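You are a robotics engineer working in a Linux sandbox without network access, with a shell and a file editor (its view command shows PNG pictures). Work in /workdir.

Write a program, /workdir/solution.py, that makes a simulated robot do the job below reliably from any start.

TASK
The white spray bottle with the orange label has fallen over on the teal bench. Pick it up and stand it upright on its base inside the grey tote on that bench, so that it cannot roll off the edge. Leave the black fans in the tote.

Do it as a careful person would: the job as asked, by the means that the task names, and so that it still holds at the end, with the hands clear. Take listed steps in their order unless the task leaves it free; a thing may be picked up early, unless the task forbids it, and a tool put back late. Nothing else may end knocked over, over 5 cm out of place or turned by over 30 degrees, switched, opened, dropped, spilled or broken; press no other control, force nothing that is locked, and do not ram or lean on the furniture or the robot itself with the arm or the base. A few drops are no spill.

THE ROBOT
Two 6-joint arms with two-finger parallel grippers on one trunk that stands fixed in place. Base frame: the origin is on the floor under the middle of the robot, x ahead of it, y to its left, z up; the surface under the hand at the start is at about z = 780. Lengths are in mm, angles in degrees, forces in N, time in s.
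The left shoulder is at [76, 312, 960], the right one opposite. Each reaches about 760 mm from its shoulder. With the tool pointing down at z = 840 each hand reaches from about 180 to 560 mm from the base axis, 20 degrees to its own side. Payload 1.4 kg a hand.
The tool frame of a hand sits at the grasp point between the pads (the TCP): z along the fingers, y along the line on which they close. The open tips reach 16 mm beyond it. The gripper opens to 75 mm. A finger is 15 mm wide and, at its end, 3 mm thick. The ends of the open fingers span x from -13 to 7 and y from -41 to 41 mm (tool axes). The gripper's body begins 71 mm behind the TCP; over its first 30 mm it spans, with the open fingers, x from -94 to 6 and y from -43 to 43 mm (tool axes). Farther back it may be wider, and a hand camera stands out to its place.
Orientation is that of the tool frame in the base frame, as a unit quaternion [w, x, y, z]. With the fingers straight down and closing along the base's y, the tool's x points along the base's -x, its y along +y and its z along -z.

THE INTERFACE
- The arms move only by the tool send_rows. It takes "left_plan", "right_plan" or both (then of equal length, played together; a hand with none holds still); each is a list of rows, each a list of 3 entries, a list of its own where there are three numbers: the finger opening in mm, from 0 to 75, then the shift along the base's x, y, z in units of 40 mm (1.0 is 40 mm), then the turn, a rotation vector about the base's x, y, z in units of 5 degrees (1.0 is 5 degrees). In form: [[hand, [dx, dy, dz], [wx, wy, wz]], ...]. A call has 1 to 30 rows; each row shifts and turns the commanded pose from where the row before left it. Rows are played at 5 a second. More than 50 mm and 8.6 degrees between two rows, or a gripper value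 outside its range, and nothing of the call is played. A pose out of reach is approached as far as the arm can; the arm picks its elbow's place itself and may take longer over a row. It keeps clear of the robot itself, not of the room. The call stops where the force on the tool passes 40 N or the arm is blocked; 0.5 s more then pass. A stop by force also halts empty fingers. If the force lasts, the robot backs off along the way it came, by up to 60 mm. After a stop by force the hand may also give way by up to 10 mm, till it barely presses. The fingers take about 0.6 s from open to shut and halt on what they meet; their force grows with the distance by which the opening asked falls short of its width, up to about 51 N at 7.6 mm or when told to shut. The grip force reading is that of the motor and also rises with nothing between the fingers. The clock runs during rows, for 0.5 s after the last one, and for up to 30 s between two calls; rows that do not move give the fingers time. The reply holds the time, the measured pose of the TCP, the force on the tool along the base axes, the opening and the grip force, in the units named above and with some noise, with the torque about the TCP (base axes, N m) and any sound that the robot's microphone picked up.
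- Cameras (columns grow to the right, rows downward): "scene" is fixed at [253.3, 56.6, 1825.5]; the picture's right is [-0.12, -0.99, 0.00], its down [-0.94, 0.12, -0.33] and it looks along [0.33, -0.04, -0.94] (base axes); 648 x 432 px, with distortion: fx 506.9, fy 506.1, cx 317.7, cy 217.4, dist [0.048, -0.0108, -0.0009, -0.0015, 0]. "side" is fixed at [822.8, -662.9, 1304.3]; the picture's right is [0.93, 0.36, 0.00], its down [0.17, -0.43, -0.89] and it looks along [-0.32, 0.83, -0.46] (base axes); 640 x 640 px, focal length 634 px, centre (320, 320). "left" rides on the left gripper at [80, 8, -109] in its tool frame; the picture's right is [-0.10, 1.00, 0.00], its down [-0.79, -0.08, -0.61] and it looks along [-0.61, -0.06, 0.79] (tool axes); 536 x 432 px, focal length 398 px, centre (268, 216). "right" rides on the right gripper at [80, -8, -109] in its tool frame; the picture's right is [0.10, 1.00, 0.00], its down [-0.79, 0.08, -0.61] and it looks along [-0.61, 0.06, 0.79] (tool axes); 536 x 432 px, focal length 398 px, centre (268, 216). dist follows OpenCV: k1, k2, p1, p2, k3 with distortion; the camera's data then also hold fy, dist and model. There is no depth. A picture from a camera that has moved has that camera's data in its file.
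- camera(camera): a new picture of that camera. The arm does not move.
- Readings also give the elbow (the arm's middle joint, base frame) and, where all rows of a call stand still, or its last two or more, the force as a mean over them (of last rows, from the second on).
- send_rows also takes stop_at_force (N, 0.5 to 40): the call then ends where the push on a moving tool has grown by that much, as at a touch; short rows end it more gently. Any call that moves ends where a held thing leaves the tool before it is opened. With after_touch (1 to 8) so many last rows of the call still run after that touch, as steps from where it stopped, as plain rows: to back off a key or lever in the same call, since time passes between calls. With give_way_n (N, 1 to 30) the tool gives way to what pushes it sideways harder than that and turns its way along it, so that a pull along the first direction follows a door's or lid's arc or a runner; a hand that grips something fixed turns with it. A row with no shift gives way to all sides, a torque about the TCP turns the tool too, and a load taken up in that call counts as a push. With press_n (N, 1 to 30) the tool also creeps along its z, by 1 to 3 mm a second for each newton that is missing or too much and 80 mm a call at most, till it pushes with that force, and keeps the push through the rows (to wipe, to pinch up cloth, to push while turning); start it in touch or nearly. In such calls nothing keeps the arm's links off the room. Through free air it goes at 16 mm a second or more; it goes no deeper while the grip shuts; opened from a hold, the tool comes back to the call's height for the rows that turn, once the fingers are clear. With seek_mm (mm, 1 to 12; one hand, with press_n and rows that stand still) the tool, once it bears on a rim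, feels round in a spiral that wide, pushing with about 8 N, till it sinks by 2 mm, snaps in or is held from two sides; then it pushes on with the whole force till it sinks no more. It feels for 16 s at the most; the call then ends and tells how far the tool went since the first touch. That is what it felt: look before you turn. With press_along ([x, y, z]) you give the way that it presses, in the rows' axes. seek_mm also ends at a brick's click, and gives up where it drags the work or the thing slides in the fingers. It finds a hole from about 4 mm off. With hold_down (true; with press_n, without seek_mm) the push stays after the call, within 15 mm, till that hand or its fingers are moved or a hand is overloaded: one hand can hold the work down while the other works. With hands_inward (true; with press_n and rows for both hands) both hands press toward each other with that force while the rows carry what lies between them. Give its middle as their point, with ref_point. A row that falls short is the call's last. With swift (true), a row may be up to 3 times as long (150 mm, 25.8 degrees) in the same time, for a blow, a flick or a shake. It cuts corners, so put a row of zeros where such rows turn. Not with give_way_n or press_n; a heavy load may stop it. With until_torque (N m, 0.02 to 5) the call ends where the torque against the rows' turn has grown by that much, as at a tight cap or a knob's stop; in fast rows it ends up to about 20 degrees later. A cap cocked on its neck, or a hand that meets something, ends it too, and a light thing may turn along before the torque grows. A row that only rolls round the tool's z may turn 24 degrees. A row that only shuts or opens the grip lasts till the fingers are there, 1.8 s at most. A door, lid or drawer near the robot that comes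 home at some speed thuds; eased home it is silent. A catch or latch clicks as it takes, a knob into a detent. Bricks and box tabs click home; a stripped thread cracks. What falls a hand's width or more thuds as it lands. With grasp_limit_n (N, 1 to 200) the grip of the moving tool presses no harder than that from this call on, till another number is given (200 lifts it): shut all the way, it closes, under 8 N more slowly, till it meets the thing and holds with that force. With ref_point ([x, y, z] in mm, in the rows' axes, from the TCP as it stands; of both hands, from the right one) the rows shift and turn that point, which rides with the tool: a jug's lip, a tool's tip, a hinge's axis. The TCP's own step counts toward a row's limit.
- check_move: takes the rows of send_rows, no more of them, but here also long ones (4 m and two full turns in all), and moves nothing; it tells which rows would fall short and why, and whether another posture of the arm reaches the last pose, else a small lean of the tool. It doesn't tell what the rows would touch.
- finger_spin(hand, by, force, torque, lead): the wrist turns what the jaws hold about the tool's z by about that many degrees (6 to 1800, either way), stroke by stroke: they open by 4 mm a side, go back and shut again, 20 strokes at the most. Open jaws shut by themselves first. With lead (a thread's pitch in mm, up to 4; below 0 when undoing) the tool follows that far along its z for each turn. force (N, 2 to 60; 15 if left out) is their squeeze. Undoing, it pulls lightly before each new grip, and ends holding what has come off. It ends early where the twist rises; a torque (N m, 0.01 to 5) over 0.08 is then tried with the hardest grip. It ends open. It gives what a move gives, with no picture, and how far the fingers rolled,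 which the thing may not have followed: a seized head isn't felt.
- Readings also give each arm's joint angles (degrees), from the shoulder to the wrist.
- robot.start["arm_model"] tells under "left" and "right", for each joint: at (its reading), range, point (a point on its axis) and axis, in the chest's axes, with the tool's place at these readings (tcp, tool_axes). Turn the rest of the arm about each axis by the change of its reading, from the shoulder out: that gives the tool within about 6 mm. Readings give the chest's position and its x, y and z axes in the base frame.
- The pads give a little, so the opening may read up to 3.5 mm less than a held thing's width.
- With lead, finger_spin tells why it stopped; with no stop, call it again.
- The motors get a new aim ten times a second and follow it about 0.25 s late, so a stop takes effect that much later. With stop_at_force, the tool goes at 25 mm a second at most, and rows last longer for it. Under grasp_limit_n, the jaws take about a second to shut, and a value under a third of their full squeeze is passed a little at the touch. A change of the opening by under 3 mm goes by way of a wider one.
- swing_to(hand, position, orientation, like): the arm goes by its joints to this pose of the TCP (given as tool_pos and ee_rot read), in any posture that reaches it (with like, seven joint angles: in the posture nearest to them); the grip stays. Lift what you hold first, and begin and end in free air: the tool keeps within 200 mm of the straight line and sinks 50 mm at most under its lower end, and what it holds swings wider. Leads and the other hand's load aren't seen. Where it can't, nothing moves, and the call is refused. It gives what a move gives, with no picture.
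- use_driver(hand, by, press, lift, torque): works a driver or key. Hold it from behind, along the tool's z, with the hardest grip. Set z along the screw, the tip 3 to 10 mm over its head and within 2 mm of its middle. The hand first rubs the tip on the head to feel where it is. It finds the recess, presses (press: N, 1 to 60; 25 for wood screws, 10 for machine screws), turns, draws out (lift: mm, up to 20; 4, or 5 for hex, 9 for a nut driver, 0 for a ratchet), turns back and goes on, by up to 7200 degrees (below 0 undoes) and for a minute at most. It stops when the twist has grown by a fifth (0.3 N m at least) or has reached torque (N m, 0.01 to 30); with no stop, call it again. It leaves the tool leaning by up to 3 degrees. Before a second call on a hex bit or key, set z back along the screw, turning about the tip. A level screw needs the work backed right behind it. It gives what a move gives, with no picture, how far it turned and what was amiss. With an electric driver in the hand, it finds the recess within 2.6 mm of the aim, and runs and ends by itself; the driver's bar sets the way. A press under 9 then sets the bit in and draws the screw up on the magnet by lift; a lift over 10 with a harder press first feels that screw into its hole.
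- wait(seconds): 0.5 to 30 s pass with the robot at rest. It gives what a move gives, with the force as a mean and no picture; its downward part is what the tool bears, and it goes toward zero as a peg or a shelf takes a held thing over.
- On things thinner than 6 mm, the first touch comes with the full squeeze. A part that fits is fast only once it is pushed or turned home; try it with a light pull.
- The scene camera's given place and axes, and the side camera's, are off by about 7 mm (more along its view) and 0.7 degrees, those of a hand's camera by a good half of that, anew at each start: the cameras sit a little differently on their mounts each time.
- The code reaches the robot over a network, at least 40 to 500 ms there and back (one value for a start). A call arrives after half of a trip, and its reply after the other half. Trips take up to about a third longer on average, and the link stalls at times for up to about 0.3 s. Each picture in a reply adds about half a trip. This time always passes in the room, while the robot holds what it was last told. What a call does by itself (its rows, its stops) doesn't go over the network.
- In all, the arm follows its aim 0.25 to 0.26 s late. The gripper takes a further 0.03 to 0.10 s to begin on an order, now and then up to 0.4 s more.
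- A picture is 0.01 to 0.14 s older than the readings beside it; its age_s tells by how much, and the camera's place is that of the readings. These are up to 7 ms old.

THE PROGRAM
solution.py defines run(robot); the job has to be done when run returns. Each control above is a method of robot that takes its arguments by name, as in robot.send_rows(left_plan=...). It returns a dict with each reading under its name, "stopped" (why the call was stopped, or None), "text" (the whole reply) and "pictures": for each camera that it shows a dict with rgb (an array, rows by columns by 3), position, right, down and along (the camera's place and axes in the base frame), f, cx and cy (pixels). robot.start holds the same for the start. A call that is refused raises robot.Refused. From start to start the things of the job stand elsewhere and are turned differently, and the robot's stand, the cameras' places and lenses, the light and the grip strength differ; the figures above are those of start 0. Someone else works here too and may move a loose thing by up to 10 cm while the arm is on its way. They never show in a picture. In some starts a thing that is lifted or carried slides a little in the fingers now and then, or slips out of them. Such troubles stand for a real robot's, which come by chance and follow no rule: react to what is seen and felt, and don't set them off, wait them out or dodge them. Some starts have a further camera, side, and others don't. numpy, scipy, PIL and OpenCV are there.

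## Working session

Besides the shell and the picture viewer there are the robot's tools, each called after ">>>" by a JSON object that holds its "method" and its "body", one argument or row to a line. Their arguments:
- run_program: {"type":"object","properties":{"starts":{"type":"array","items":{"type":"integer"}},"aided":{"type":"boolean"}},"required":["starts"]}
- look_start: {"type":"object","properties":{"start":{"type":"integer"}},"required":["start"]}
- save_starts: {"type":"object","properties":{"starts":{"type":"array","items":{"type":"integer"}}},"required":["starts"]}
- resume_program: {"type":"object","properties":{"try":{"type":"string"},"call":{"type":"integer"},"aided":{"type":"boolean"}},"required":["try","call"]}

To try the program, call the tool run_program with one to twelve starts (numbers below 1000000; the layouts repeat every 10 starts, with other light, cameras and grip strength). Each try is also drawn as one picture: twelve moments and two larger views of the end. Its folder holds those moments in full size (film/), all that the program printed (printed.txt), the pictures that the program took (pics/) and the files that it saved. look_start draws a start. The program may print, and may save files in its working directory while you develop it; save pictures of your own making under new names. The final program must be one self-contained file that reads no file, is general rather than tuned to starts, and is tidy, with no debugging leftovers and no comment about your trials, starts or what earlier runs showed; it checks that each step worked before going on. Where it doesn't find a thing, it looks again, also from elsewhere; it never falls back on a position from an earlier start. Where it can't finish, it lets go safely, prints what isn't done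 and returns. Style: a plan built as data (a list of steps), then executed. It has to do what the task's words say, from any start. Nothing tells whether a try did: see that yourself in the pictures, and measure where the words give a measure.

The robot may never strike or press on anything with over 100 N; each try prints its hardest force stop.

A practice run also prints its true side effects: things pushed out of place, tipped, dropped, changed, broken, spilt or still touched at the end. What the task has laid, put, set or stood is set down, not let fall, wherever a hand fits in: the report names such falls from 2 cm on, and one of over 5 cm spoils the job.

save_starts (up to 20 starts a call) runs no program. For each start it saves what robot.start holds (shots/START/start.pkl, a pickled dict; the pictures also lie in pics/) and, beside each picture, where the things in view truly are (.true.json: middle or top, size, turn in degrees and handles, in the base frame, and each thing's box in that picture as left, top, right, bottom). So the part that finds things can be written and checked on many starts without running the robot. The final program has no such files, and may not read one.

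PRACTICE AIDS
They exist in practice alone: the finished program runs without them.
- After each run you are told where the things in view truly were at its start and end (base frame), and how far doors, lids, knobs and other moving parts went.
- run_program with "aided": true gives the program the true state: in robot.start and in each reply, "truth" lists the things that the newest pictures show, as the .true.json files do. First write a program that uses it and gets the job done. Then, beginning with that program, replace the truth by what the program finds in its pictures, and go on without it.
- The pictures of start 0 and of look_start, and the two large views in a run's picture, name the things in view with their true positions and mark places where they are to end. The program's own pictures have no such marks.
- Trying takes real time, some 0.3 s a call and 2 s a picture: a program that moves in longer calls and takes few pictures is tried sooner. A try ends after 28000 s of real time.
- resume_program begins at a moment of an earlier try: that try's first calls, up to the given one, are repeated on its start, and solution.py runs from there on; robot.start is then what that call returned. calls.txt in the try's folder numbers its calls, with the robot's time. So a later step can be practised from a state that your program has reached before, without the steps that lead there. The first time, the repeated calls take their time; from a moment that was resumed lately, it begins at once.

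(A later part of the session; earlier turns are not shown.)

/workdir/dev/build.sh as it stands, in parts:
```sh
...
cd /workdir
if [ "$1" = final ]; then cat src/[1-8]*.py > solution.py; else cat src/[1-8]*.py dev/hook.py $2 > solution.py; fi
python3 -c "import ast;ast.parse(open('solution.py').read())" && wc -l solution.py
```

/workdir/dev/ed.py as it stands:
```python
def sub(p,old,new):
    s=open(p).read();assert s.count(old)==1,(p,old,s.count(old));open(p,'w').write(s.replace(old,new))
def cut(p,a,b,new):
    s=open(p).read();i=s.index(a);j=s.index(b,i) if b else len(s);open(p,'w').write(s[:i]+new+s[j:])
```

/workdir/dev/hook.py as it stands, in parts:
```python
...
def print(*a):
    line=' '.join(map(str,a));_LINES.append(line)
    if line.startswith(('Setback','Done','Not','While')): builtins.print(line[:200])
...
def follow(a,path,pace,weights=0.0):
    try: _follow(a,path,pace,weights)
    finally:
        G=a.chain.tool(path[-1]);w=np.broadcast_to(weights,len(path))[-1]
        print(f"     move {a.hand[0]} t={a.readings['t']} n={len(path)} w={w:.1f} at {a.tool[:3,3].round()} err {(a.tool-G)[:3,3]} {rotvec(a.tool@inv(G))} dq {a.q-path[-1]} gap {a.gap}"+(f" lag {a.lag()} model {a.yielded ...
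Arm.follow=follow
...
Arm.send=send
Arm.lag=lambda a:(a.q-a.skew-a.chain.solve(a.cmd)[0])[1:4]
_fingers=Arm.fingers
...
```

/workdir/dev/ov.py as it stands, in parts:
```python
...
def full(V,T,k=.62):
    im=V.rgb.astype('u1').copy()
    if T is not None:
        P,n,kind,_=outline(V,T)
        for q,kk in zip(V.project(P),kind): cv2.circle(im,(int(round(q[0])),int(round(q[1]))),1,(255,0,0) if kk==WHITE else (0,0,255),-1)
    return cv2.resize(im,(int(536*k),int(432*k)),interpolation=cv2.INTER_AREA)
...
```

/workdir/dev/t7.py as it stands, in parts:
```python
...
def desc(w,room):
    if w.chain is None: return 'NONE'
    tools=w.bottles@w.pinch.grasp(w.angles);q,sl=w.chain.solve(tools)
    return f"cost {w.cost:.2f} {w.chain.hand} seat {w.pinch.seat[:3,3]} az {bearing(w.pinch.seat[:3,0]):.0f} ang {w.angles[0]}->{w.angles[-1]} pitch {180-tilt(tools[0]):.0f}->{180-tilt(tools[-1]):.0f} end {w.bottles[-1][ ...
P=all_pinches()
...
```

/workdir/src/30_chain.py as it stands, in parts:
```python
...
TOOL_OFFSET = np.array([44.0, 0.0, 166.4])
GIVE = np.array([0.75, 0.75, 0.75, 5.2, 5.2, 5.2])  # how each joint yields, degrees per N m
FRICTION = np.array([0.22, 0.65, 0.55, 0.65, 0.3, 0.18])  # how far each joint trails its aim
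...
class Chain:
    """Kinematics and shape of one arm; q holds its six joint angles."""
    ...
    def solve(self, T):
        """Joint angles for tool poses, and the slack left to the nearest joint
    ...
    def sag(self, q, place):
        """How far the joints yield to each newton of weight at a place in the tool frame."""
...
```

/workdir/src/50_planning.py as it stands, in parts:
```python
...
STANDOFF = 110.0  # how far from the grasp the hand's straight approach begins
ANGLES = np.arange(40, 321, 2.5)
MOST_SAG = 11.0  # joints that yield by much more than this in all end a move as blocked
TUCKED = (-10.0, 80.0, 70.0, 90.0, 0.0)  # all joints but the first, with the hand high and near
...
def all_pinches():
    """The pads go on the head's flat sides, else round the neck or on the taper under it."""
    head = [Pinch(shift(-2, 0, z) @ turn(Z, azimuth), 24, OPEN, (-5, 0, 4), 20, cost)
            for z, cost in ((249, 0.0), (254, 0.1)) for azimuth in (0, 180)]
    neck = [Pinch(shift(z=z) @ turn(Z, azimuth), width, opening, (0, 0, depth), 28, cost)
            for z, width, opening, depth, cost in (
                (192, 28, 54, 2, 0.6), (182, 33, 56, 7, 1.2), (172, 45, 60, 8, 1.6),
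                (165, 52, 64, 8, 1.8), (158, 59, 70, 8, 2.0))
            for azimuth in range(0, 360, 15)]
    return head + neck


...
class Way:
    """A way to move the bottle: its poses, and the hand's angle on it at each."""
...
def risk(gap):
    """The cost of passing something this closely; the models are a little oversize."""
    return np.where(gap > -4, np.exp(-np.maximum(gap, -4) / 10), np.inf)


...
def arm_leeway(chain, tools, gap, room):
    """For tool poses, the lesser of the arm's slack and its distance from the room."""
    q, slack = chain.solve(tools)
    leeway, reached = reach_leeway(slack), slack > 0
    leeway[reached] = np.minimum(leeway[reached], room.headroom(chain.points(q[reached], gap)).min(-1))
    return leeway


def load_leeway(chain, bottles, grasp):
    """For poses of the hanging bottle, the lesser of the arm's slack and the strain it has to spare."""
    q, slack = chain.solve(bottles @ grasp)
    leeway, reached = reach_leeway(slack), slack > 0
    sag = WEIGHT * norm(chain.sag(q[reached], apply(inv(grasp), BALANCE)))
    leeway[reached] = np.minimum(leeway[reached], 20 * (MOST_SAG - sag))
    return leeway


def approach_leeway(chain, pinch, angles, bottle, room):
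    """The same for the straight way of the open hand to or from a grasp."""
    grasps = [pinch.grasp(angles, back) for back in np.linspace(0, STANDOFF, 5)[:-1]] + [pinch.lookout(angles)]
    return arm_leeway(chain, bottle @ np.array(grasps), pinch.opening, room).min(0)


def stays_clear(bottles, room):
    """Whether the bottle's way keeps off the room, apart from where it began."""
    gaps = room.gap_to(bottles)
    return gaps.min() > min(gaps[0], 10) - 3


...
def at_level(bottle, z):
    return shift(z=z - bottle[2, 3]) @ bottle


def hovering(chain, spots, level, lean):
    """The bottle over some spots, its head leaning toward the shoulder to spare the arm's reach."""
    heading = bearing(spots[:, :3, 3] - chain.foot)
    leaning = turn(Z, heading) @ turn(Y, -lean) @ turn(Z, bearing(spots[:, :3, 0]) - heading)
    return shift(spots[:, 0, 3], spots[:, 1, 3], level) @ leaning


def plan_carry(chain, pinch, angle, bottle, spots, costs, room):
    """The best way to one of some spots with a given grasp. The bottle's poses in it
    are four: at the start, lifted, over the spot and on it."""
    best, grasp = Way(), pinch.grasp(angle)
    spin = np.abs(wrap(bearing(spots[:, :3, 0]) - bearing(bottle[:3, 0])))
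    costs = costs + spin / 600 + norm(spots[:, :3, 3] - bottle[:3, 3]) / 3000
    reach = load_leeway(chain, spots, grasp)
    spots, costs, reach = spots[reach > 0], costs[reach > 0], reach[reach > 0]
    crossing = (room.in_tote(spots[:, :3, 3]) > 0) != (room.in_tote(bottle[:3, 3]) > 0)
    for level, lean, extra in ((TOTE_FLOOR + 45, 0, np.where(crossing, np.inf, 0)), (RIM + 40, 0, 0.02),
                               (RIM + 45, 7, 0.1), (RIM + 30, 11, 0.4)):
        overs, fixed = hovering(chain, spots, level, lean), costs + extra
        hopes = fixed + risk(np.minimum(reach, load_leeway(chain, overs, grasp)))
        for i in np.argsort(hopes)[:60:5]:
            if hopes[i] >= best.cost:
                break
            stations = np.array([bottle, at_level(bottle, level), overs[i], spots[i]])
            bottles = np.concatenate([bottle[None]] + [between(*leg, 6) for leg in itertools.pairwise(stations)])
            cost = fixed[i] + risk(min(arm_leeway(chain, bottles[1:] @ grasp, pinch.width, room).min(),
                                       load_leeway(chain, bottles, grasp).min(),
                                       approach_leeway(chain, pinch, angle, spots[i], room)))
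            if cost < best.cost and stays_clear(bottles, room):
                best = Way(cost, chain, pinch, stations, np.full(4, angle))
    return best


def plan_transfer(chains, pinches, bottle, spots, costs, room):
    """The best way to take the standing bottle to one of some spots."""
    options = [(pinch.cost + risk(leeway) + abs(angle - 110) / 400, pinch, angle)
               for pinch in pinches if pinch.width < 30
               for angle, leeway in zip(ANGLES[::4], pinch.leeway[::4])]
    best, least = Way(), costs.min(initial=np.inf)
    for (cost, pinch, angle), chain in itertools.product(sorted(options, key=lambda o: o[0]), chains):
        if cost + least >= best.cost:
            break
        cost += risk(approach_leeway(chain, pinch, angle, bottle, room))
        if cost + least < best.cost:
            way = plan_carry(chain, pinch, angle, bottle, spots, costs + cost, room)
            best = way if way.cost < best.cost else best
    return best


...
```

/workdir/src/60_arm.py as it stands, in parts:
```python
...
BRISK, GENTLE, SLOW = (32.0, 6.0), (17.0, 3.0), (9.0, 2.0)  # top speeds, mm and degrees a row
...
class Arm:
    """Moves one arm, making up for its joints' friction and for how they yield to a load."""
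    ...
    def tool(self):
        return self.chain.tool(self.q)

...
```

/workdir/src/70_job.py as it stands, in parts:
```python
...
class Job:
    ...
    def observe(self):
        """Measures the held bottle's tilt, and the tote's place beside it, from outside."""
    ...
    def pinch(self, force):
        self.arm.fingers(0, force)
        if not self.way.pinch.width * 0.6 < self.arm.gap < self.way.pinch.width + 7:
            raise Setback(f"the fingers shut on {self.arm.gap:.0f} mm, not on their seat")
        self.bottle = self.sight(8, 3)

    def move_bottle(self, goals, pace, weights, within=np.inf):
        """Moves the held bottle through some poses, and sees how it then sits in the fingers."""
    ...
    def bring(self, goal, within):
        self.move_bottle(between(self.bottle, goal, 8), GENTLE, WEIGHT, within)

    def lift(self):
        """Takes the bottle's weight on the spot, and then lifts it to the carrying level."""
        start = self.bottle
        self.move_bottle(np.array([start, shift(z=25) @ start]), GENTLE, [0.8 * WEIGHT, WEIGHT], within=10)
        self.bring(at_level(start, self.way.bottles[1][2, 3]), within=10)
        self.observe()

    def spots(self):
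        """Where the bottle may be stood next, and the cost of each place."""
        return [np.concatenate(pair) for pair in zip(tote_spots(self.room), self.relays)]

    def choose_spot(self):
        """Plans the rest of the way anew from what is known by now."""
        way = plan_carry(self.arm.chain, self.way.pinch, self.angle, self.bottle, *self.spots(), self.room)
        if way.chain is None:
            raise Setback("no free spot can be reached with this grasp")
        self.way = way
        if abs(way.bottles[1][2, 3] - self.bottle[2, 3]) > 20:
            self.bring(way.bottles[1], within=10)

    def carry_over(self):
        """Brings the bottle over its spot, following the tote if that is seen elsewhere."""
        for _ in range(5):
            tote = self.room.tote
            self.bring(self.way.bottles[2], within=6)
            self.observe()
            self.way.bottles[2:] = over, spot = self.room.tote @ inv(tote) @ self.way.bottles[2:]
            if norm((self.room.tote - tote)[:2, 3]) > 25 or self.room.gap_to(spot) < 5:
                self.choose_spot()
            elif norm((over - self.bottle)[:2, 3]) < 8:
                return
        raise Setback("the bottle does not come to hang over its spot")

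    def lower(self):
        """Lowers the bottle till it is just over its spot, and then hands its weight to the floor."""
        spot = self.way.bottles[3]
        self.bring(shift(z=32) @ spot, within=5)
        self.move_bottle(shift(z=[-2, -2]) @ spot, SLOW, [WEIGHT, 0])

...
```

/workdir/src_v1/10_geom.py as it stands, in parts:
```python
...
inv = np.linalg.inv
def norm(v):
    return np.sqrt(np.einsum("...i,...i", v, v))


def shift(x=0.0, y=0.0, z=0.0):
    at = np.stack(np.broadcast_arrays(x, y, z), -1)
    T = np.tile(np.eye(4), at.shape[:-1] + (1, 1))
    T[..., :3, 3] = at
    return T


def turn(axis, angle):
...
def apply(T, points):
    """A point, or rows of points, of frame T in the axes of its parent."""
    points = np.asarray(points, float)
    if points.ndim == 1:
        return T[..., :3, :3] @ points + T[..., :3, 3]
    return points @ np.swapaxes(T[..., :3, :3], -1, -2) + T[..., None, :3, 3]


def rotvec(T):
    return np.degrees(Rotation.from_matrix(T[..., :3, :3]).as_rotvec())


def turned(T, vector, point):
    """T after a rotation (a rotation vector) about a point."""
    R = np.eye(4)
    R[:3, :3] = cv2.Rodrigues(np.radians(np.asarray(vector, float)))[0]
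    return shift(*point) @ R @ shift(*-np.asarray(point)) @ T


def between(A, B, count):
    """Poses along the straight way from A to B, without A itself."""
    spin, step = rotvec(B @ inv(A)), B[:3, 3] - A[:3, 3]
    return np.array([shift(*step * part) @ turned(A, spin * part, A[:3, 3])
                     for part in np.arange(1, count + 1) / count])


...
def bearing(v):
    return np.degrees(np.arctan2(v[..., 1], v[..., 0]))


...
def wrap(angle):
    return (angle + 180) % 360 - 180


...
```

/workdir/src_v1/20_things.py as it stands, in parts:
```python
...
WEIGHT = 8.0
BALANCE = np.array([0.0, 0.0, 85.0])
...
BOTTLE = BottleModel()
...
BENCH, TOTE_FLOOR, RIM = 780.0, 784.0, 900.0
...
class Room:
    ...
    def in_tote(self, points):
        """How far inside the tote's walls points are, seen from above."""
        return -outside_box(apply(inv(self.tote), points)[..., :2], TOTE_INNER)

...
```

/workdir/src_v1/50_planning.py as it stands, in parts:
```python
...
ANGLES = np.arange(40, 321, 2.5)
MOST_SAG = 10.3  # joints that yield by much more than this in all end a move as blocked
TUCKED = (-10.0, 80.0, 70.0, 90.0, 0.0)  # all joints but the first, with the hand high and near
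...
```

```bash
cd /workdir; cp -r src src_v2; cat > /tmp/e.py <<'EOF'
exec(open('dev/ed.py').read())
sub('src/30_chain.py',"GIVE = np.array([0.75, 0.75, 0.75, 5.2, 5.2, 5.2])","GIVE = np.array([0.75, 0.75, 0.75, 5.5, 5.5, 5.5])")
sub('src/50_planning.py',"MOST_SAG = 11.0 ","MOST_SAG = 10.3 ")
cut('src/50_planning.py','def hovering(','def plan_transfer(','''def hovering(chain, spots, level, lean):
    """The bottle over some spots, its head leaning toward the shoulder to spare the arm's reach."""
    heading = bearing(spots[:, :3, 3] - chain.foot)
    leaning = turn(Z, heading) @ turn(Y, -lean) @ turn(Z, bearing(spots[:, :3, 0]) - heading)
    return shift(spots[:, 0, 3], spots[:, 1, 3], level) @ leaning


def carry_stations(chain, bottle, over, spot):
    """Sets of poses for the bottle: at the start, just off the bench, lifted, over the spot and
    on it. It may be twisted first, as a hand that points sideways strains the wrist less."""
    def aside(pose):
        return bearing(pose[:3, 0]) - bearing(pose[:3, 3] - chain.foot)

    for twist in (0, wrap(aside(spot) - aside(bottle))):
        twisted = bottle @ turn(Z, twist)
        levels = max(bottle[2, 3], BENCH + 25), over[2, 3]
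        yield np.array([bottle, *(at_level(twisted, level) for level in levels), over, spot])


def plan_carry(chain, pinch, angle, bottle, spots, costs, room):
    """The best way to one of some spots with a given grasp."""
    best, grasp = Way(), pinch.grasp(angle)
    spin = np.abs(wrap(bearing(spots[:, :3, 0]) - bearing(bottle[:3, 0])))
    costs = costs + spin / 600 + norm(spots[:, :3, 3] - bottle[:3, 3]) / 3000
    reach = load_leeway(chain, spots, grasp)
    spots, costs, reach = spots[reach > 0], costs[reach > 0], reach[reach > 0]
    crossing = (room.in_tote(spots[:, :3, 3]) > 0) != (room.in_tote(bottle[:3, 3]) > 0)
    for level, lean, extra in ((TOTE_FLOOR + 45, 0, np.where(crossing, np.inf, 0)), (RIM + 40, 0, 0.02),
                               (RIM + 45, 7, 0.1), (RIM + 30, 11, 0.4)):
        overs, fixed = hovering(chain, spots, level, lean), costs + extra
        hopes = fixed + risk(np.minimum(reach, load_leeway(chain, overs, grasp)))
        for i in np.argsort(hopes)[:60:5]:
            if hopes[i] >= best.cost:
                break
            leaving = approach_leeway(chain, pinch, angle, spots[i], room)
            for stations in carry_stations(chain, bottle, overs[i], spots[i]):
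                bottles = np.concatenate([between(*leg, 5) for leg in itertools.pairwise(stations)])
                cost = fixed[i] + risk(min(arm_leeway(chain, bottles @ grasp, pinch.width, room).min(),
                                           load_leeway(chain, bottles[4:], grasp).min(), leaving))
                if cost < best.cost and stays_clear(np.concatenate([bottle[None], bottles]), room):
                    best = Way(cost, chain, pinch, stations, np.full(len(stations), angle))
    return best


''')
EOF
python3 /tmp/e.py; cat dev/ed.py; sed -i 's/q5 {q\[\[0,-1\],4\].round()}/q5 {q[:,4].round() if len(q)<8 else q[[0,-1],4].round()}/' dev/t7.py; cd dev; python3 t7.py | grep -v "^    \["
```

```text
def sub(p,old,new):
    s=open(p).read();assert s.count(old)==1,(p,old,s.count(old));open(p,'w').write(s.replace(old,new))
def cut(p,a,b,new):
    s=open(p).read();i=s.index(a);j=s.index(b,i) if b else len(s);open(p,'w').write(s[:i]+new+s[j:])
0 carry cost 1.07 left seat [ -2.   0. 249.] az 0 ang 90.0->90.0 pitch 90->90 end [707. 118. 784.] yaw 30 top 945 gap 27 slack 14 lee 18 load [ 3. 28. 28. 18. 34.] lean 7 q5 [125. 154. 154. 149. 148.] 2.4
1 raise cost 0.67 left seat [ -2.   0. 249.] az 0 ang 257.5->132.5 pitch 13->48 end [453. 205. 780.] yaw -6 top 833 gap 74 slack 31 lee 25 load 0 lean 6 q5 [101.  98.] 0.7
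1 carry cost 0.90 left seat [ -2.   0. 249.] az 0 ang 100.0->100.0 pitch 80->80 end [674. 129. 784.] yaw -60 top 945 gap 39 slack 15 lee 19 load [-10.  28.  28.  18.  36.] lean 7 q5 [103.  26.  26.  33.  35.] 1.2
2 carry cost 0.77 left seat [ -2.   0. 249.] az 0 ang 90.0->90.0 pitch 90->90 end [697. 112. 784.] yaw 30 top 945 gap 35 slack 19 lee 23 load [-7. 26. 26. 20. 33.] lean 7 q5 [118. 156. 156. 150. 149.] 2.3
3 carry cost 1.02 left seat [ -2.   0. 249.] az 0 ang 90.0->90.0 pitch 90->90 end [666.  38. 784.] yaw -75 top 945 gap 37 slack 10 lee 14 load [-19.  22.  22.  14.  27.] lean 7 q5 [107.  20.  20.  24.  25.] 1.8
4 raise cost 0.66 left seat [ -2.   0. 249.] az 0 ang 257.5->132.5 pitch 13->48 end [465. 198. 780.] yaw -6 top 833 gap 62 slack 34 lee 28 load 0 lean 6 q5 [101.  98.] 0.5
4 carry cost 0.78 left seat [ -2.   0. 249.] az 0 ang 100.0->100.0 pitch 80->80 end [674. 294. 784.] yaw 45 top 945 gap 32 slack 23 lee 27 load [-10.  27.  27.  23.  35.] lean 7 q5 [104. 155. 155. 149. 147.] 0.8
5 carry cost 2.35 left seat [ -2.   0. 249.] az 0 ang 80.0->80.0 pitch 100->100 end [716.   4. 784.] yaw 15 top 945 gap 19 slack 2 lee 6 load [-19.  28.  27.  -1.  14.] lean 7 q5 [111. 142. 142. 139. 139.] 3.1
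6 raise cost 0.62 left seat [ -2.   0. 249.] az 0 ang 257.5->132.5 pitch 13->48 end [510. 200. 780.] yaw -6 top 833 gap 67 slack 41 lee 28 load 0 lean 6 q5 [101.  97.] 0.6
6 carry cost 1.05 left seat [ -2.   0. 249.] az 0 ang 90.0->90.0 pitch 90->90 end [716. 151. 784.] yaw -60 top 945 gap 31 slack 10 lee 14 load [-21.  25.  25.  14.  31.] lean 7 q5 [101.  23.  23.  29.  30.] 1.1
7 raise cost 5.34 left seat [  0.   0. 158.] az 90 ang 52.5->107.5 pitch 64->72 end [619. 168. 784.] yaw -86 top 809 gap 14 slack 5 lee 1 load 0 lean 4 q5 [105. 113.] 3.5
7 carry NONE 0.3
```

```bash
cd /workdir; cat > /tmp/e.py <<'EOF'
exec(open('dev/ed.py').read())
p='src/50_planning.py'
sub(p,'''def load_leeway(chain, bottles, grasp):''','''def borne(height):
    """The weight that the arm is to bear when the bottle's base is this far off the bench."""
    return WEIGHT * np.interp(height, [0, JUST_OFF], [0.6, 1])


def load_leeway(chain, bottles, grasp):''')
sub(p,'''    sag = WEIGHT * norm(chain.sag(q[reached], apply(inv(grasp), BALANCE)))
''','''    sag = borne(bottles[reached, 2, 3] - BENCH) * norm(chain.sag(q[reached], apply(inv(grasp), BALANCE)))
''')
sub(p,"BENCH + 25), over","BENCH + JUST_OFF), over")
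sub(p,"load_leeway(chain, bottles[4:], grasp)","load_leeway(chain, bottles, grasp)")
sub(p,"ANGLES = np.arange(40, 321, 2.5)\n","JUST_OFF = 25.0  # how high the bottle is lifted at first\nANGLES = np.arange(40, 321, 2.5)\n")
sub(p,"for z, cost in ((249, 0.0), (254, 0.1))","for z, cost in ((253, 0.0), (249, 0.15))")
p='src/70_job.py'
cut(p,'    def lift(self):','    def spots(self):','''    def lift(self):
        """Takes the bottle's weight while twisting it on the spot, and lifts it to the carrying level."""
        start, _, lifted = self.way.bottles[:3]
        twisted = turned(self.bottle, rotvec(lifted @ inv(start)), self.bottle[:3, 3])
        goals = np.array([self.bottle, *between(self.bottle, shift(z=JUST_OFF) @ twisted, 8)])
        self.move_bottle(goals, GENTLE, borne(np.linspace(0, JUST_OFF, len(goals))), within=10)
        self.bring(at_level(twisted, lifted[2, 3]), within=10)
        self.observe()

''')
sub(p,'''        if abs(way.bottles[1][2, 3] - self.bottle[2, 3]) > 20:
            self.bring(way.bottles[1], within=10)
''','''        if norm(apply(way.bottles[2], BOTTLE.corners) - apply(self.bottle, BOTTLE.corners)).max() > 20:
            self.bring(way.bottles[2], within=10)
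''')
sub(p,"self.bring(self.way.bottles[2], within=6)","self.bring(self.way.bottles[-2], within=6)")
sub(p,"self.way.bottles[2:] = over, spot = self.room.tote @ inv(tote) @ self.way.bottles[2:]","self.way.bottles[-2:] = over, spot = self.room.tote @ inv(tote) @ self.way.bottles[-2:]")
sub(p,"spot = self.way.bottles[3]","spot = self.way.bottles[-1]")
p='dev/hook.py'
sub(p,'''(f" lag {a.lag()} model {a.yielded[1:4]}" if w else ''))''','''f" lag {a.lag()} wlag {a.wlag()}"+(f" model {a.yielded[1:5]}" if w else ''))''')
sub(p,'''Arm.lag=lambda a:(a.q-a.skew-a.chain.solve(a.cmd)[0])[1:4]''','''Arm.lag=lambda a:(a.q-a.skew-a.chain.solve(a.cmd)[0])[:5]
def _wlag(a):
    q=a.q-a.skew;T=a.chain.tool(q);N=a.chain.tool(q+0.01*np.eye(6))
    J=np.hstack([(N[:,:3,3]-T[:3,3])/np.radians(0.01)/1000,rotvec(N@inv(T))/0.01])
    return (GIVE*(J@np.r_[a.readings[a.hand+'_wrist_force'],a.readings[a.hand+'_ft_torque']]))[:5]
Arm.wlag=_wlag''')
EOF
python3 /tmp/e.py; cd dev; python3 t7.py | grep -v "^    \["; python3 -c "
from lib import *
c=Chain('left',start(0));print(c.low,c.high)"; cd ..; dev/build.sh dev
```

```text
0 carry cost 1.10 left seat [ -2.   0. 253.] az 0 ang 90.0->90.0 pitch 90->90 end [707. 118. 784.] yaw 30 top 945 gap 27 slack 12 lee 16 load [42. 28. 28. 16. 34.] lean 7 q5 [125. 154. 154. 149. 148.] 2.6
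1 raise cost 0.68 left seat [ -2.   0. 253.] az 0 ang 260.0->130.0 pitch 11->50 end [453. 205. 780.] yaw -6 top 833 gap 74 slack 31 lee 24 load 0 lean 6 q5 [100.  98.] 0.6
1 carry cost 0.91 left seat [ -2.   0. 253.] az 0 ang 100.0->100.0 pitch 80->80 end [674. 121. 784.] yaw -60 top 945 gap 39 slack 13 lee 17 load [35. 29. 29. 16. 37.] lean 7 q5 [103.  27.  27.  34.  35.] 1.1
2 carry cost 0.78 left seat [ -2.   0. 253.] az 0 ang 90.0->90.0 pitch 90->90 end [697. 112. 784.] yaw 30 top 945 gap 35 slack 18 lee 22 load [41. 26. 26. 20. 33.] lean 7 q5 [118. 156. 156. 150. 149.] 2.5
3 carry cost 1.07 left seat [ -2.   0. 253.] az 0 ang 90.0->90.0 pitch 90->90 end [658.   6. 784.] yaw -75 top 945 gap 29 slack 10 lee 14 load [42. 25. 25. 14. 30.] lean 7 q5 [107.  23.  23.  27.  28.] 2.1
4 raise cost 0.65 left seat [ -2.   0. 253.] az 0 ang 257.5->130.0 pitch 13->50 end [465. 198. 780.] yaw -6 top 833 gap 62 slack 34 lee 28 load 0 lean 6 q5 [102.  99.] 0.4
4 carry cost 0.77 left seat [ -2.   0. 253.] az 0 ang 100.0->100.0 pitch 80->80 end [674. 294. 784.] yaw 45 top 945 gap 32 slack 23 lee 27 load [37. 27. 27. 23. 35.] lean 7 q5 [104. 155. 155. 149. 147.] 0.8
5 carry cost 2.37 left seat [ -2.   0. 253.] az 0 ang 80.0->80.0 pitch 100->100 end [716.   4. 784.] yaw 15 top 945 gap 19 slack 1 lee 5 load [27. 28. 27. -1. 14.] lean 7 q5 [111. 142. 142. 139. 139.] 3.3
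6 raise cost 0.60 left seat [ -2.   0. 253.] az 0 ang 257.5->132.5 pitch 13->48 end [510. 200. 780.] yaw -6 top 833 gap 67 slack 40 lee 28 load 0 lean 6 q5 [101.  97.] 0.5
6 carry cost 1.09 left seat [ -2.   0. 253.] az 0 ang 90.0->90.0 pitch 90->90 end [716. 151. 784.] yaw -60 top 945 gap 31 slack 9 lee 13 load [37. 25. 25. 13. 31.] lean 7 q5 [101.  23.  23.  29.  30.] 1.2
7 raise cost 5.34 left seat [  0.   0. 158.] az 90 ang 52.5->107.5 pitch 64->72 end [619. 168. 784.] yaw -86 top 809 gap 14 slack 5 lee 1 load 0 lean 4 q5 [105. 113.] 3.7
7 carry NONE 0.3
[-148.    -88.     13.76  -88.      2.   -118.  ] [173. 118. 175.  88. 178. 118.]
1576 solution.py
```

>>> {"method": "run_program", "body": {
  "starts": [5,6,3],
  "aided": true
}}

```text
start 5: the program ran to its end; ended at 268 s after 101 calls; force stops 0; side effects: none; picture: runs/013_start5/film.png
truly, at the start (base frame, mm): spray bottle middle [612.0, 150.0, 915.0], turned 0.0 degrees; grey fan tote 3 top [780.0, -114.0, 784.0], turned 0.0 degrees; spare fan middle [837.0, -112.0, 793.0], turned 45.0 degrees; spray bottle trigger middle [576.0, 150.0, 1005.0], turned to -0.0 degrees (shut 0.0, open 20.0)
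truly, at the end (base frame, mm): spray bottle middle [703.0, 14.0, 919.0], turned 13.0 degrees; grey fan tote 3 top [778.0, -113.0, 784.0], turned 0.0 degrees; spare fan middle [835.0, -111.0, 793.0], turned 45.0 degrees
truly, parts that move: spray bottle trigger turns from 0 (shut) to 20 (open) degrees: -0 at the start, -0 to -0 on the way, -0 at the end
Setback: the move was stopped: stopped in row 11 (left hand): the arm was blocked; the commanded pose is now the measured one
Setback: the move was stopped: stopped in row 14 (left hand): the arm was blocked; the commanded pose is now the measured one
Done: the bottle stands upright in the tote.

start 6: the program ran to its end; ended at 145 s after 57 calls; force stops 0; side effects: none; picture: runs/013_start6/film.png
truly, at the start (base frame, mm): spray bottle middle [397.0, 199.0, 833.0], turned -77.0 degrees; grey fan tote 3 top [780.0, 153.0, 784.0], turned 0.0 degrees; spare fan middle [837.0, 155.0, 793.0], turned 45.0 degrees; spray bottle trigger middle [305.0, 202.0, 799.0], turned to -0.0 degrees (shut 0.0, open 20.0)
truly, at the end (base frame, mm): spray bottle middle [727.0, 160.0, 919.0], turned -59.0 degrees; grey fan tote 3 top [780.0, 153.0, 784.0], turned 0.0 degrees; spare fan middle [837.0, 155.0, 793.0], turned 45.0 degrees
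truly, parts that move: spray bottle trigger turns from 0 (shut) to 20 (open) degrees: -0 at the start, -0 to -0 on the way, -0 at the end
Done: the bottle stands upright in the tote.

start 3: the program ran to its end; ended at 228 s after 94 calls; force stops 0; side effects: none; picture: runs/013_start3/film.png
truly, at the start (base frame, mm): spray bottle middle [562.0, 200.0, 915.0], turned 0.0 degrees; grey fan tote 3 top [730.0, -56.0, 784.0], turned 0.0 degrees; spare fan middle [787.0, -54.0, 793.0], turned 45.0 degrees; spray bottle trigger middle [526.0, 200.0, 1005.0], turned to -0.0 degrees (shut 0.0, open 20.0); grey fan tote 3 middle [730.0, -56.0, 840.0], turned 90.0 degrees; spare fan middle [801.0, -179.0, 793.0], turned 26.0 degrees
truly, at the end (base frame, mm): spray bottle middle [665.0, 51.0, 919.0], turned -74.0 degrees; grey fan tote 3 top [730.0, -56.0, 784.0], turned 0.0 degrees; spare fan middle [787.0, -54.0, 793.0], turned 45.0 degrees
truly, parts that move: spray bottle trigger turns from 0 (shut) to 20 (open) degrees: -0 at the start, -0 to -0 on the way, -0 at the end
Setback: the move was stopped: stopped in row 11 (left hand): the held thing left the tool; the commanded pose is now the measured one
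Setback: the move was stopped: stopped in row 15 (left hand): the held thing left the tool; the commanded pose is now the measured one
Done: the bottle stands upright in the tote.
```

```bash
cd /workdir; grep -v "sight\|   look" runs/013_start5/dev.txt | cut -c1-260
```

```text
     move l t=12.4 n=1 w=0.0 at [ 310.  475. 1152.] err [0.1 0.1 3.8] [ 0.4 -0.6 -0.1] dq [-0.1 -0.2 -0.5 -0.1 -0.2 -0.1] gap 74.9 lag [0.1 0.4 0.1 0.6 0.1] wlag [ 0.1  0.3  0.5  2.  -0. ]
     move r t=17.9 n=1 w=0.0 at [ 309. -477. 1150.] err [-0.8 -2.2  2.1] [-0.3 -0.1 -0.3] dq [-0.3  0.1 -0.5  0.1  0.1 -0.2] gap 75.1 lag [-0.1  0.7  0.1  0.7 -0.2] wlag [ 0.2 -0.2 -0.8 -4.  -0.7]
   way 2.75 left seat [ -2.   0. 253.] az 0 ang 80.0->80.0 end [724.  16. 784.] up [ 0.  0. 57.] yaw 15 top 945 lean 7 4s
Step: go near the bottle
     fingers (75.0,) gap 74.9 force 0.1 at [ 310.  475. 1153.]
     move l t=38.2 n=2 w=0.0 at [ 494.  158. 1012.] err [-0.5  0.6 -3.3] [0.1 0.4 0.1] dq [-0.   0.2  0.2 -0.   0.1  0.1] gap 74.9 lag [-0.2 -0.4 -0.4  0.6 -0.2] wlag [-0.1 -1.2 -1.  -4.1  0.2]
Step: check that nothing has moved
Step: close in on the bottle
     move l t=42.1 n=3 w=0.0 at [ 568.  147. 1017.] err [-0.6  0.9 -1.7] [-0.1  0.1  0.4] dq [ 0.1  0.1  0.2 -0.2  0.5  0.1] gap 74.9 lag [ 0.3 -0.6  0.6 -0.9  0.7] wlag [-0.2 -0.7  0.  -1.9  1.7]
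     move l t=44.7 n=3 w=0.0 at [ 623.  147. 1023.] err [ 0.2 -0.2 -0.9] [ 0.3  0.4 -0. ] dq [ 0.  -0.  -0.1  0.5 -0.  -0.2] gap 74.9 lag [ 0.3 -0.7  0.5 -0.4  0.6] wlag [-0.3 -0.8  0.1 -2.   1.8]
     move l t=46.3 n=1 w=0.0 at [ 625.  148. 1022.] err [ 0.2 -0.3 -3.9] [ 0.2  0.5 -0.2] dq [-0.1  0.2  0.1  0.3 -0.3  0.1] gap 74.9 lag [ 0.3  0.7  0.7 -0.6  0.4] wlag [ 0.2  0.8  0.7  2.5 -0.1]
     move l t=47.5 n=1 w=0.0 at [ 625.  147. 1029.] err [ 0.9 -1.5  2.2] [-0.1 -0.4 -0.3] dq [ 0.   0.1 -0.3 -0.1 -0.3 -0. ] gap 74.9 lag [-0.   0.8  0.4  0.3 -0.3] wlag [-0.3  1.2  0.8  3.6  0.5]
     skew [-1.9 -1.4  1.7] offs [[5.0, -9.0, 0.0], [5.0, -9.0, 0.0]] miss [ 1.3 -0.6  1.6]
Step: pinch it firmly
     fingers (0, 200.0) gap 23.8 force 58.1 at [ 625.  147. 1029.]
Step: lift it
     move l t=55.8 n=9 w=8.0 at [ 626.  145. 1057.] err [0.2 0.1 2.4] [ 0.2  0.4 -0. ] dq [-0.  -0.4 -0.3  1.2 -0.   0. ] gap 23.8 lag [-0.1  2.3  1.7  8.1  1.5] wlag [ 0.3  3.3  1.9  6.7 -0.9] model [3.3 2.4 7.8 1.8]
     move l t=61.0 n=8 w=8.0 at [ 627.  145. 1186.] err [ 0.5  0.  -7.5] [0.2 0.9 0.1] dq [-0.   0.1  0.7  0.3  0.1  0.3] gap 23.8 lag [-0.2  2.7  2.2  7.4  1.4] wlag [ 0.1  2.3  1.2  3.8 -2.2] model [3.3 2.6 7.8 1.6]
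     observe [618. 151. 928.] up [ 2.  0. 57.] yaw 26 skew [0.7 0.9 3.6] offs [[3.0, 1.0, -9.0], [6.0, -1.0, -11.0]] fans 3 tote [ 786. -110.] | err head [ 9.  4. -6.] base [ 8.  3. -5.] rot [-0.3  0.3  1. ] true tilt 1.6
Step: choose its spot
   way 2.34 left seat [ -2.   0. 253.] az 0 ang 80.0->80.0 end [722.  16. 784.] up [ 0.  0. 57.] yaw 15 top 945 lean 7 0s
Step: carry it over the spot
     move l t=66.9 n=8 w=8.0 at [ 690.   27. 1179.] err [  0.1   0.7 -12.2] [0.7 1.6 0.6] dq [ 0.  -4.4 10.2 -4.   0.7  0.1] gap 23.8 lag [-0.1  2.5  2.6  7.8  2.6] wlag [-0.6  2.   1.4  5.2  4.1] model [4.  2.6 8.8 2.2]
     move l t=69.5 n=1 w=8.0 at [ 698.   22. 1153.] err [  8.5  -5.1 -37.4] [2.5 3.8 0.2] dq [-0.   0.5  4.7 -0.6  0.2  0.1] gap 23.8 lag [0.1 2.6 4.7 7.  2.2] wlag [ 1.7  4.5  2.7  8.  -5.2] model [4.  2.6 8.8 2.2]
     move l t=73.1 n=1 w=8.0 at [ 697.   22. 1156.] err [  7.3  -5.2 -34.6] [ 2.3  3.4 -0.1] dq [-0.  -1.4  8.  -2.4 -0.1  0.1] gap 23.8 lag [-0.1  1.5  8.   5.3  1.9] wlag [ 0.7  4.9  2.9  8.2 -3.5] model [4.  2.6 8.8 2.2]
     observe [711.  28. 910.] up [-3.  0. 57.] yaw 16 skew [-0.3  1.9  2.5] offs [[5.0, 2.0, -6.0], [9.0, 0.0, -4.0]] fans 3 tote [ 791. -107.] | err head [10.  7. -1.] base [10.  5. -1.] rot [-0.4  0.   1.8] true tilt 3.1
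     move l t=77.7 n=8 w=8.0 at [ 711.   22. 1085.] err [  17.3   -7.8 -105. ] [ 7.4 13.1  0.2] dq [-0.3  3.6  5.5  7.1  0.2  1.6] gap 23.8 lag [0. 0. 0. 0. 0.] wlag [-0.7  2.8  1.5  2.8 -0.1] model [4.  2.6 8.4 2. ]
Setback: the move was stopped: stopped in row 11 (left hand): the arm was blocked; the commanded pose is now the measured one
     move l t=96.5 n=69 w=0.0 at [ 625.  147. 1023.] err [ 0.   0.5 -5.6] [0.7 0.6 0.4] dq [ 0.1  0.5  0.1 -0.   0.5 -0.6] gap 23.7 lag [-0.  -7.3  1.7 -1.4  0.4] wlag [ 0.7  0.2 -0.2  2.2 -1.6]
     fingers (75.0,) gap 74.2 force 0.1 at [ 625.  147. 1023.]
     move l t=101.9 n=8 w=0.0 at [ 515.  148. 1047.] err [-0.2  0.4 -1.7] [-0.3 -0.4 -0.3] dq [-0.2  0.5  0.5 -1.4 -0.4  0.1] gap 74.2 lag [-0.3 -8.6  0.3  0.2 -0.4] wlag [-0.1  0.2 -0.5  0.2 -1.1]
     move l t=110.1 n=2 w=0.0 at [ 305.  474. 1155.] err [-4.6 -1.2  6.8] [ 0.2 -0.8  0.2] dq [-0.6 -0.7 -0.9  0.9 -0.4 -0.1] gap 74.2 lag [ -2.9  -0.9 -13.7   7.2  -0.9] wlag [ 0.1  0.8  1.5  6.4 -0. ]
   way 2.68 left seat [ -2.   0. 249.] az 0 ang 80.0->80.0 end [721.  17. 784.] up [ 0.  0. 57.] yaw 15 top 945 lean 7 0s
Step: go near the bottle
     fingers (75.0,) gap 74.2 force 0.1 at [ 305.  474. 1155.]
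     move l t=128.1 n=2 w=0.0 at [ 503.  160. 1010.] err [-0.8 -0.6 -2. ] [-0.   0.2  0. ] dq [ 0.2  0.2  0.2 -0.2  0.2  0.1] gap 74.2 lag [ -0.1 -12.    1.3   2.3   0.2] wlag [-0.3 -0.8 -0.7 -2.9  0.6]
Step: check that nothing has moved
Step: close in on the bottle
     move l t=132.2 n=3 w=0.0 at [ 582.  146. 1019.] err [-0.3  0.7  0.3] [ 0.2  0.4 -0.1] dq [-0.1 -0.4  0.1  0.8 -0.2 -0. ] gap 74.2 lag [ -0.1 -10.    3.1  -1.3   0.3] wlag [ 0.1 -0.5  0.3 -0.9  0.9]
     move l t=134.6 n=3 w=0.0 at [ 634.  146. 1020.] err [ 1.1  0.6 -4. ] [0.1 0.4 0.2] dq [-0.1  0.5 -0.2  0.1  0.1 -0. ] gap 74.2 lag [-0.1 -8.7  3.4 -3.3  0.6] wlag [-0.4  0.2  0.7  0.9  1.6]
     move l t=136.2 n=1 w=0.0 at [ 635.  144. 1024.] err [ 0.9 -0.6  1.5] [-0.  -0.3 -0.2] dq [-0.   0.1 -0.3 -0.2 -0.2 -0.1] gap 74.2 lag [-0.1 -7.4  2.6 -1.9  0.4] wlag [-0.1  0.9  1.1  3.   0.9]
     skew [-1.9 -1.4  1.6] offs [[5.0, -9.0, 0.0], [5.0, -9.0, 0.0]] miss [ 1.8 -0.4  1.6]
Step: pinch it firmly
     fingers (0, 200.0) gap 24.0 force 58.0 at [ 635.  144. 1025.]
Step: lift it
     move l t=144.8 n=9 w=8.0 at [ 636.  143. 1045.] err [ 0.1  0.  -5. ] [ 0.4  1.  -0.1] dq [-0.   0.1  0.2  1.  -0.1  0.2] gap 24.0 lag [-0.  -2.   1.2  1.3  1.1] wlag [-0.2  1.5  1.3  4.1  2.1] model [3.4 2.4 7.8 1.8]
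     move l t=150.1 n=8 w=8.0 at [ 637.  141. 1181.] err [ 0.7 -2.  -7.9] [ 0.4  1.  -0.1] dq [0.1 0.3 0.5 0.4 0.  0.2] gap 24.0 lag [ 0.2  1.6 -3.4  2.   1.3] wlag [ 0.   3.3  2.1  6.1 -0.7] model [3.4 2.6 7.7 1.7]
     observe [629. 148. 931.] up [ 2.  0. 57.] yaw 26 skew [-0.4  0.8  2.8] offs [[3.0, 1.0, -6.0], [6.0, -1.0, -8.0]] fans 3 tote [ 786. -107.] | err head [ 9.  5. -2.] base [ 8.  4. -2.] rot [-0.2  0.   0.9] true tilt 1.6
Step: choose its spot
   way 2.09 left seat [ -2.   0. 249.] az 0 ang 80.0->80.0 end [720.  18. 784.] up [ 0.  0. 57.] yaw 16 top 945 lean 7 0s
Step: carry it over the spot
     move l t=155.8 n=8 w=8.0 at [ 692.   23. 1164.] err [  2.8  -3.2 -23.3] [1.6 2.6 0.3] dq [ 0.2 -2.8  8.9 -3.1  0.5 -0.1] gap 24.0 lag [  0.1   9.8 -18.   11.1   2.1] wlag [ 0.9  4.   2.4  7.2 -2.7] model [4.  2.6 8.6 2.4]
     move l t=158.9 n=1 w=8.0 at [ 697.   22. 1151.] err [  7.9  -4.2 -36.2] [ 2.2  3.7 -0.1] dq [-0.1 -1.6  8.5 -2.2 -0.1  0.5] gap 24.0 lag [  0.3  10.7 -17.7  11.5   1.5] wlag [ 1.7  5.4  3.1  8.4 -8.3] model [4.  2.6 8.6 2.4]
     move l t=162.8 n=1 w=8.0 at [ 697.   22. 1128.] err [  8.2  -4.7 -58.9] [6.2 8.9 0.8] dq [ 0.1  0.2  5.8  4.6  0.8 -0.4] gap 23.3 lag [0. 0. 0. 0. 0.] wlag [ 0.9  0.7  0.5  2.8 -2.6] model [4.  2.6 8.6 2.4]
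Setback: the move was stopped: stopped in row 14 (left hand): the arm was blocked; the commanded pose is now the measured one
     move l t=180.5 n=65 w=0.0 at [ 638.  148. 1018.] err [ 2.2  3.7 -7.2] [ 2.8 -0.2  1.8] dq [ 0.2  1.5 -0.4 -1.3  1.5 -3.2] gap 24.0 lag [-0.5 -4.6  1.  -3.4 -0.1] wlag [ 0.3 -0.3 -0.3  0.4 -1. ]
     fingers (75.0,) gap 74.2 force 0.0 at [ 637.  147. 1013.]
     move l t=185.5 n=8 w=0.0 at [ 526.  148. 1033.] err [-0.7 -2.8 -6.1] [-0.1  0.2 -0.2] dq [ 0.4  1.   0.3 -1.1  0.2  0.2] gap 74.2 lag [-0.5 -4.7  0.3 -0.2 -1. ] wlag [ 0.   0.8 -0.1  1.9 -1.2]
     move l t=193.7 n=2 w=0.0 at [ 306.  473. 1157.] err [-3.3 -2.3  8.6] [ 0.4 -1.2  0.1] dq [-0.3 -0.8 -1.1  0.7 -0.4  0.1] gap 74.2 lag [-1.8 -0.4 -7.9  3.5 -1. ] wlag [ 0.2  0.4  0.5  1.2 -0.9]
   way 2.82 left seat [ -2.   0. 253.] az 0 ang 80.0->80.0 end [721.  17. 784.] up [ 0.  0. 57.] yaw 15 top 945 lean 7 0s
Step: go near the bottle
     fingers (75.0,) gap 74.2 force 0.1 at [ 306.  473. 1157.]
     move l t=211.7 n=2 w=0.0 at [ 499.  180. 1018.] err [-1.6  0.   2.2] [-0.1 -0.4  0.1] dq [ 0.2 -0.4  0.3 -0.4  0.2 -0.1] gap 74.2 lag [-0.3 -6.9  0.4  0.9 -0.5] wlag [ 0.2 -0.7 -0.7 -2.7 -0.5]
Step: check that nothing has moved
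Step: close in on the bottle
     move l t=215.6 n=3 w=0.0 at [ 577.  161. 1020.] err [-0.8 -2.2 -1.1] [-0.   0.1 -0.1] dq [ 0.3  0.1  0.  -0.   0.2  0. ] gap 74.2 lag [ 0.1 -5.4  1.7 -2.1  0.1] wlag [ 0.4 -0.9 -0.  -2.5 -0. ]
     move l t=218.3 n=3 w=0.0 at [ 630.  163. 1025.] err [ 0.2  0.7 -0.7] [0.3 0.  0.1] dq [-0.1  0.1  0.  -0.1 -0.  -0.3] gap 74.2 lag [-0.  -4.8  2.  -2.8  0.1] wlag [-0.1 -0.5  0.8 -0.5  1.8]
     skew [-1.9 -1.9  1.6] offs [[5.0, -10.0, -0.0], [5.0, -10.0, -0.0]] miss [-0.5 -0.2 -2. ]
Step: pinch it firmly
     fingers (0, 200.0) gap 23.8 force 58.1 at [ 630.  162. 1025.]
Step: lift it
     move l t=227.2 n=9 w=8.0 at [ 631.  160. 1049.] err [-0.7  0.4 -0.7] [0.8 0.5 0.3] dq [ 0.1  0.   0.   0.1  0.2 -0.8] gap 23.8 lag [0.  0.3 1.4 2.3 1. ] wlag [-0.3  2.3  1.8  5.7  2.2] model [3.3 2.4 7.7 1.7]
     move l t=232.4 n=8 w=8.0 at [ 632.  159. 1187.] err [ 0.8 -0.4 -2.8] [ 0.   0.1 -0.2] dq [-0.   0.1  0.4 -0.2 -0.2  0.1] gap 23.8 lag [-0.   2.1 -0.5  2.5  0.6] wlag [ 0.2  3.7  2.4  6.7 -1.3] model [3.3 2.6 7.7 1.7]
     observe [628. 167. 934.] up [ 1.  1. 57.] yaw 28 skew [-0.   1.2  3.1] offs [[2.0, 1.0, -7.0], [5.0, -1.0, -9.0]] fans 3 tote [ 784. -108.] | err head [ 8.  4. -4.] base [ 7.  3. -4.] rot [-0.2  0.2  1. ] true tilt 0.9
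Step: choose its spot
   way 2.10 left seat [ -2.   0. 253.] az 0 ang 80.0->80.0 end [718.  17. 784.] up [ 0.  0. 57.] yaw 16 top 945 lean 7 0s
Step: carry it over the spot
     move l t=238.6 n=8 w=8.0 at [ 686.   28. 1184.] err [-0.6  1.5 -3.9] [0.3 0.9 0.8] dq [ 0.1  0.3 -0.4  1.   0.9 -0.1] gap 23.8 lag [ -0.1  10.3 -15.8  12.7   2. ] wlag [-0.   3.6  2.2  6.9 -1.7] model [4.  2.6 8.7 2.3]
     observe [711.  27. 941.] up [-5.  2. 57.] yaw 18 skew [0.  2.8 2.9] offs [[1.0, 6.0, -7.0], [6.0, 2.0, -4.0]] fans 3 tote [ 782. -103.] | err head [ 6. 10. -0.] base [8. 8. 0.] rot [-0.7 -0.3  2.3] true tilt 5.4
Step: lower it
     move l t=244.4 n=8 w=8.0 at [ 715.   21. 1056.] err [ 0.5  1.7 -2.9] [0.4 0.5 0.3] dq [-0.1  0.1 -0.   0.5  0.2 -0.1] gap 23.8 lag [0.2 2.2 0.2 3.8 0.8] wlag [-1.6  2.9  2.6  8.2 12.1] model [4.1 2.6 8.1 1.3]
     move l t=250.5 n=2 w=0.0 at [ 712.   17. 1023.] err [-1.5 -2.  -3. ] [ 0.5  0.5 -0.2] dq [ 0.2 -0.1  0.5  0.2  0.  -0.2] gap 23.8 lag [ 0.1 -5.9  7.  -7.7 -0. ] wlag [-0.8 -0.4  0.2  0.6  5.4]
Step: check that it stands
     observe [716.  22. 782.] up [ 0. -1. 57.] yaw 14 skew [-0.7  1.7  2.2] offs [[3.0, 1.0, -4.0], [9.0, -1.0, -6.0]] fans 3 tote [ 785. -107.] | err head [10.  6. -3.] base [ 8.  6. -3.] rot [0.1 0.5 1.6] true tilt 0.7
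Step: let go of it
     fingers (75.0,) gap 75.0 force 0.0 at [ 713.   15. 1027.]
Step: take the hand away
     move l t=256.9 n=8 w=0.0 at [ 608.  -14. 1048.] err [ 1.2 -1.2 -6.8] [ 0.1  0.3 -0.2] dq [-0.   0.7  0.1 -0.2 -0.3  0.3] gap 75.0 lag [ 0.  -2.1  1.3 -6.9 -1.1] wlag [ 0.6  0.8 -0.2  0.8 -5.1]
     move l t=267.3 n=2 w=0.0 at [ 307.  475. 1152.] err [-2.  -0.1  4.1] [-0.  -0.3  0.6] dq [-0.2 -0.  -1.   0.8  0.2  0.5] gap 75.0 lag [-1.8 -0.4 -8.2  3.1 -0.6] wlag [ 0.2 -0.3 -0.8 -4.5 -0.7]
Done: the bottle stands upright in the tote.
```

View /workdir/runs/013_start5/film.png

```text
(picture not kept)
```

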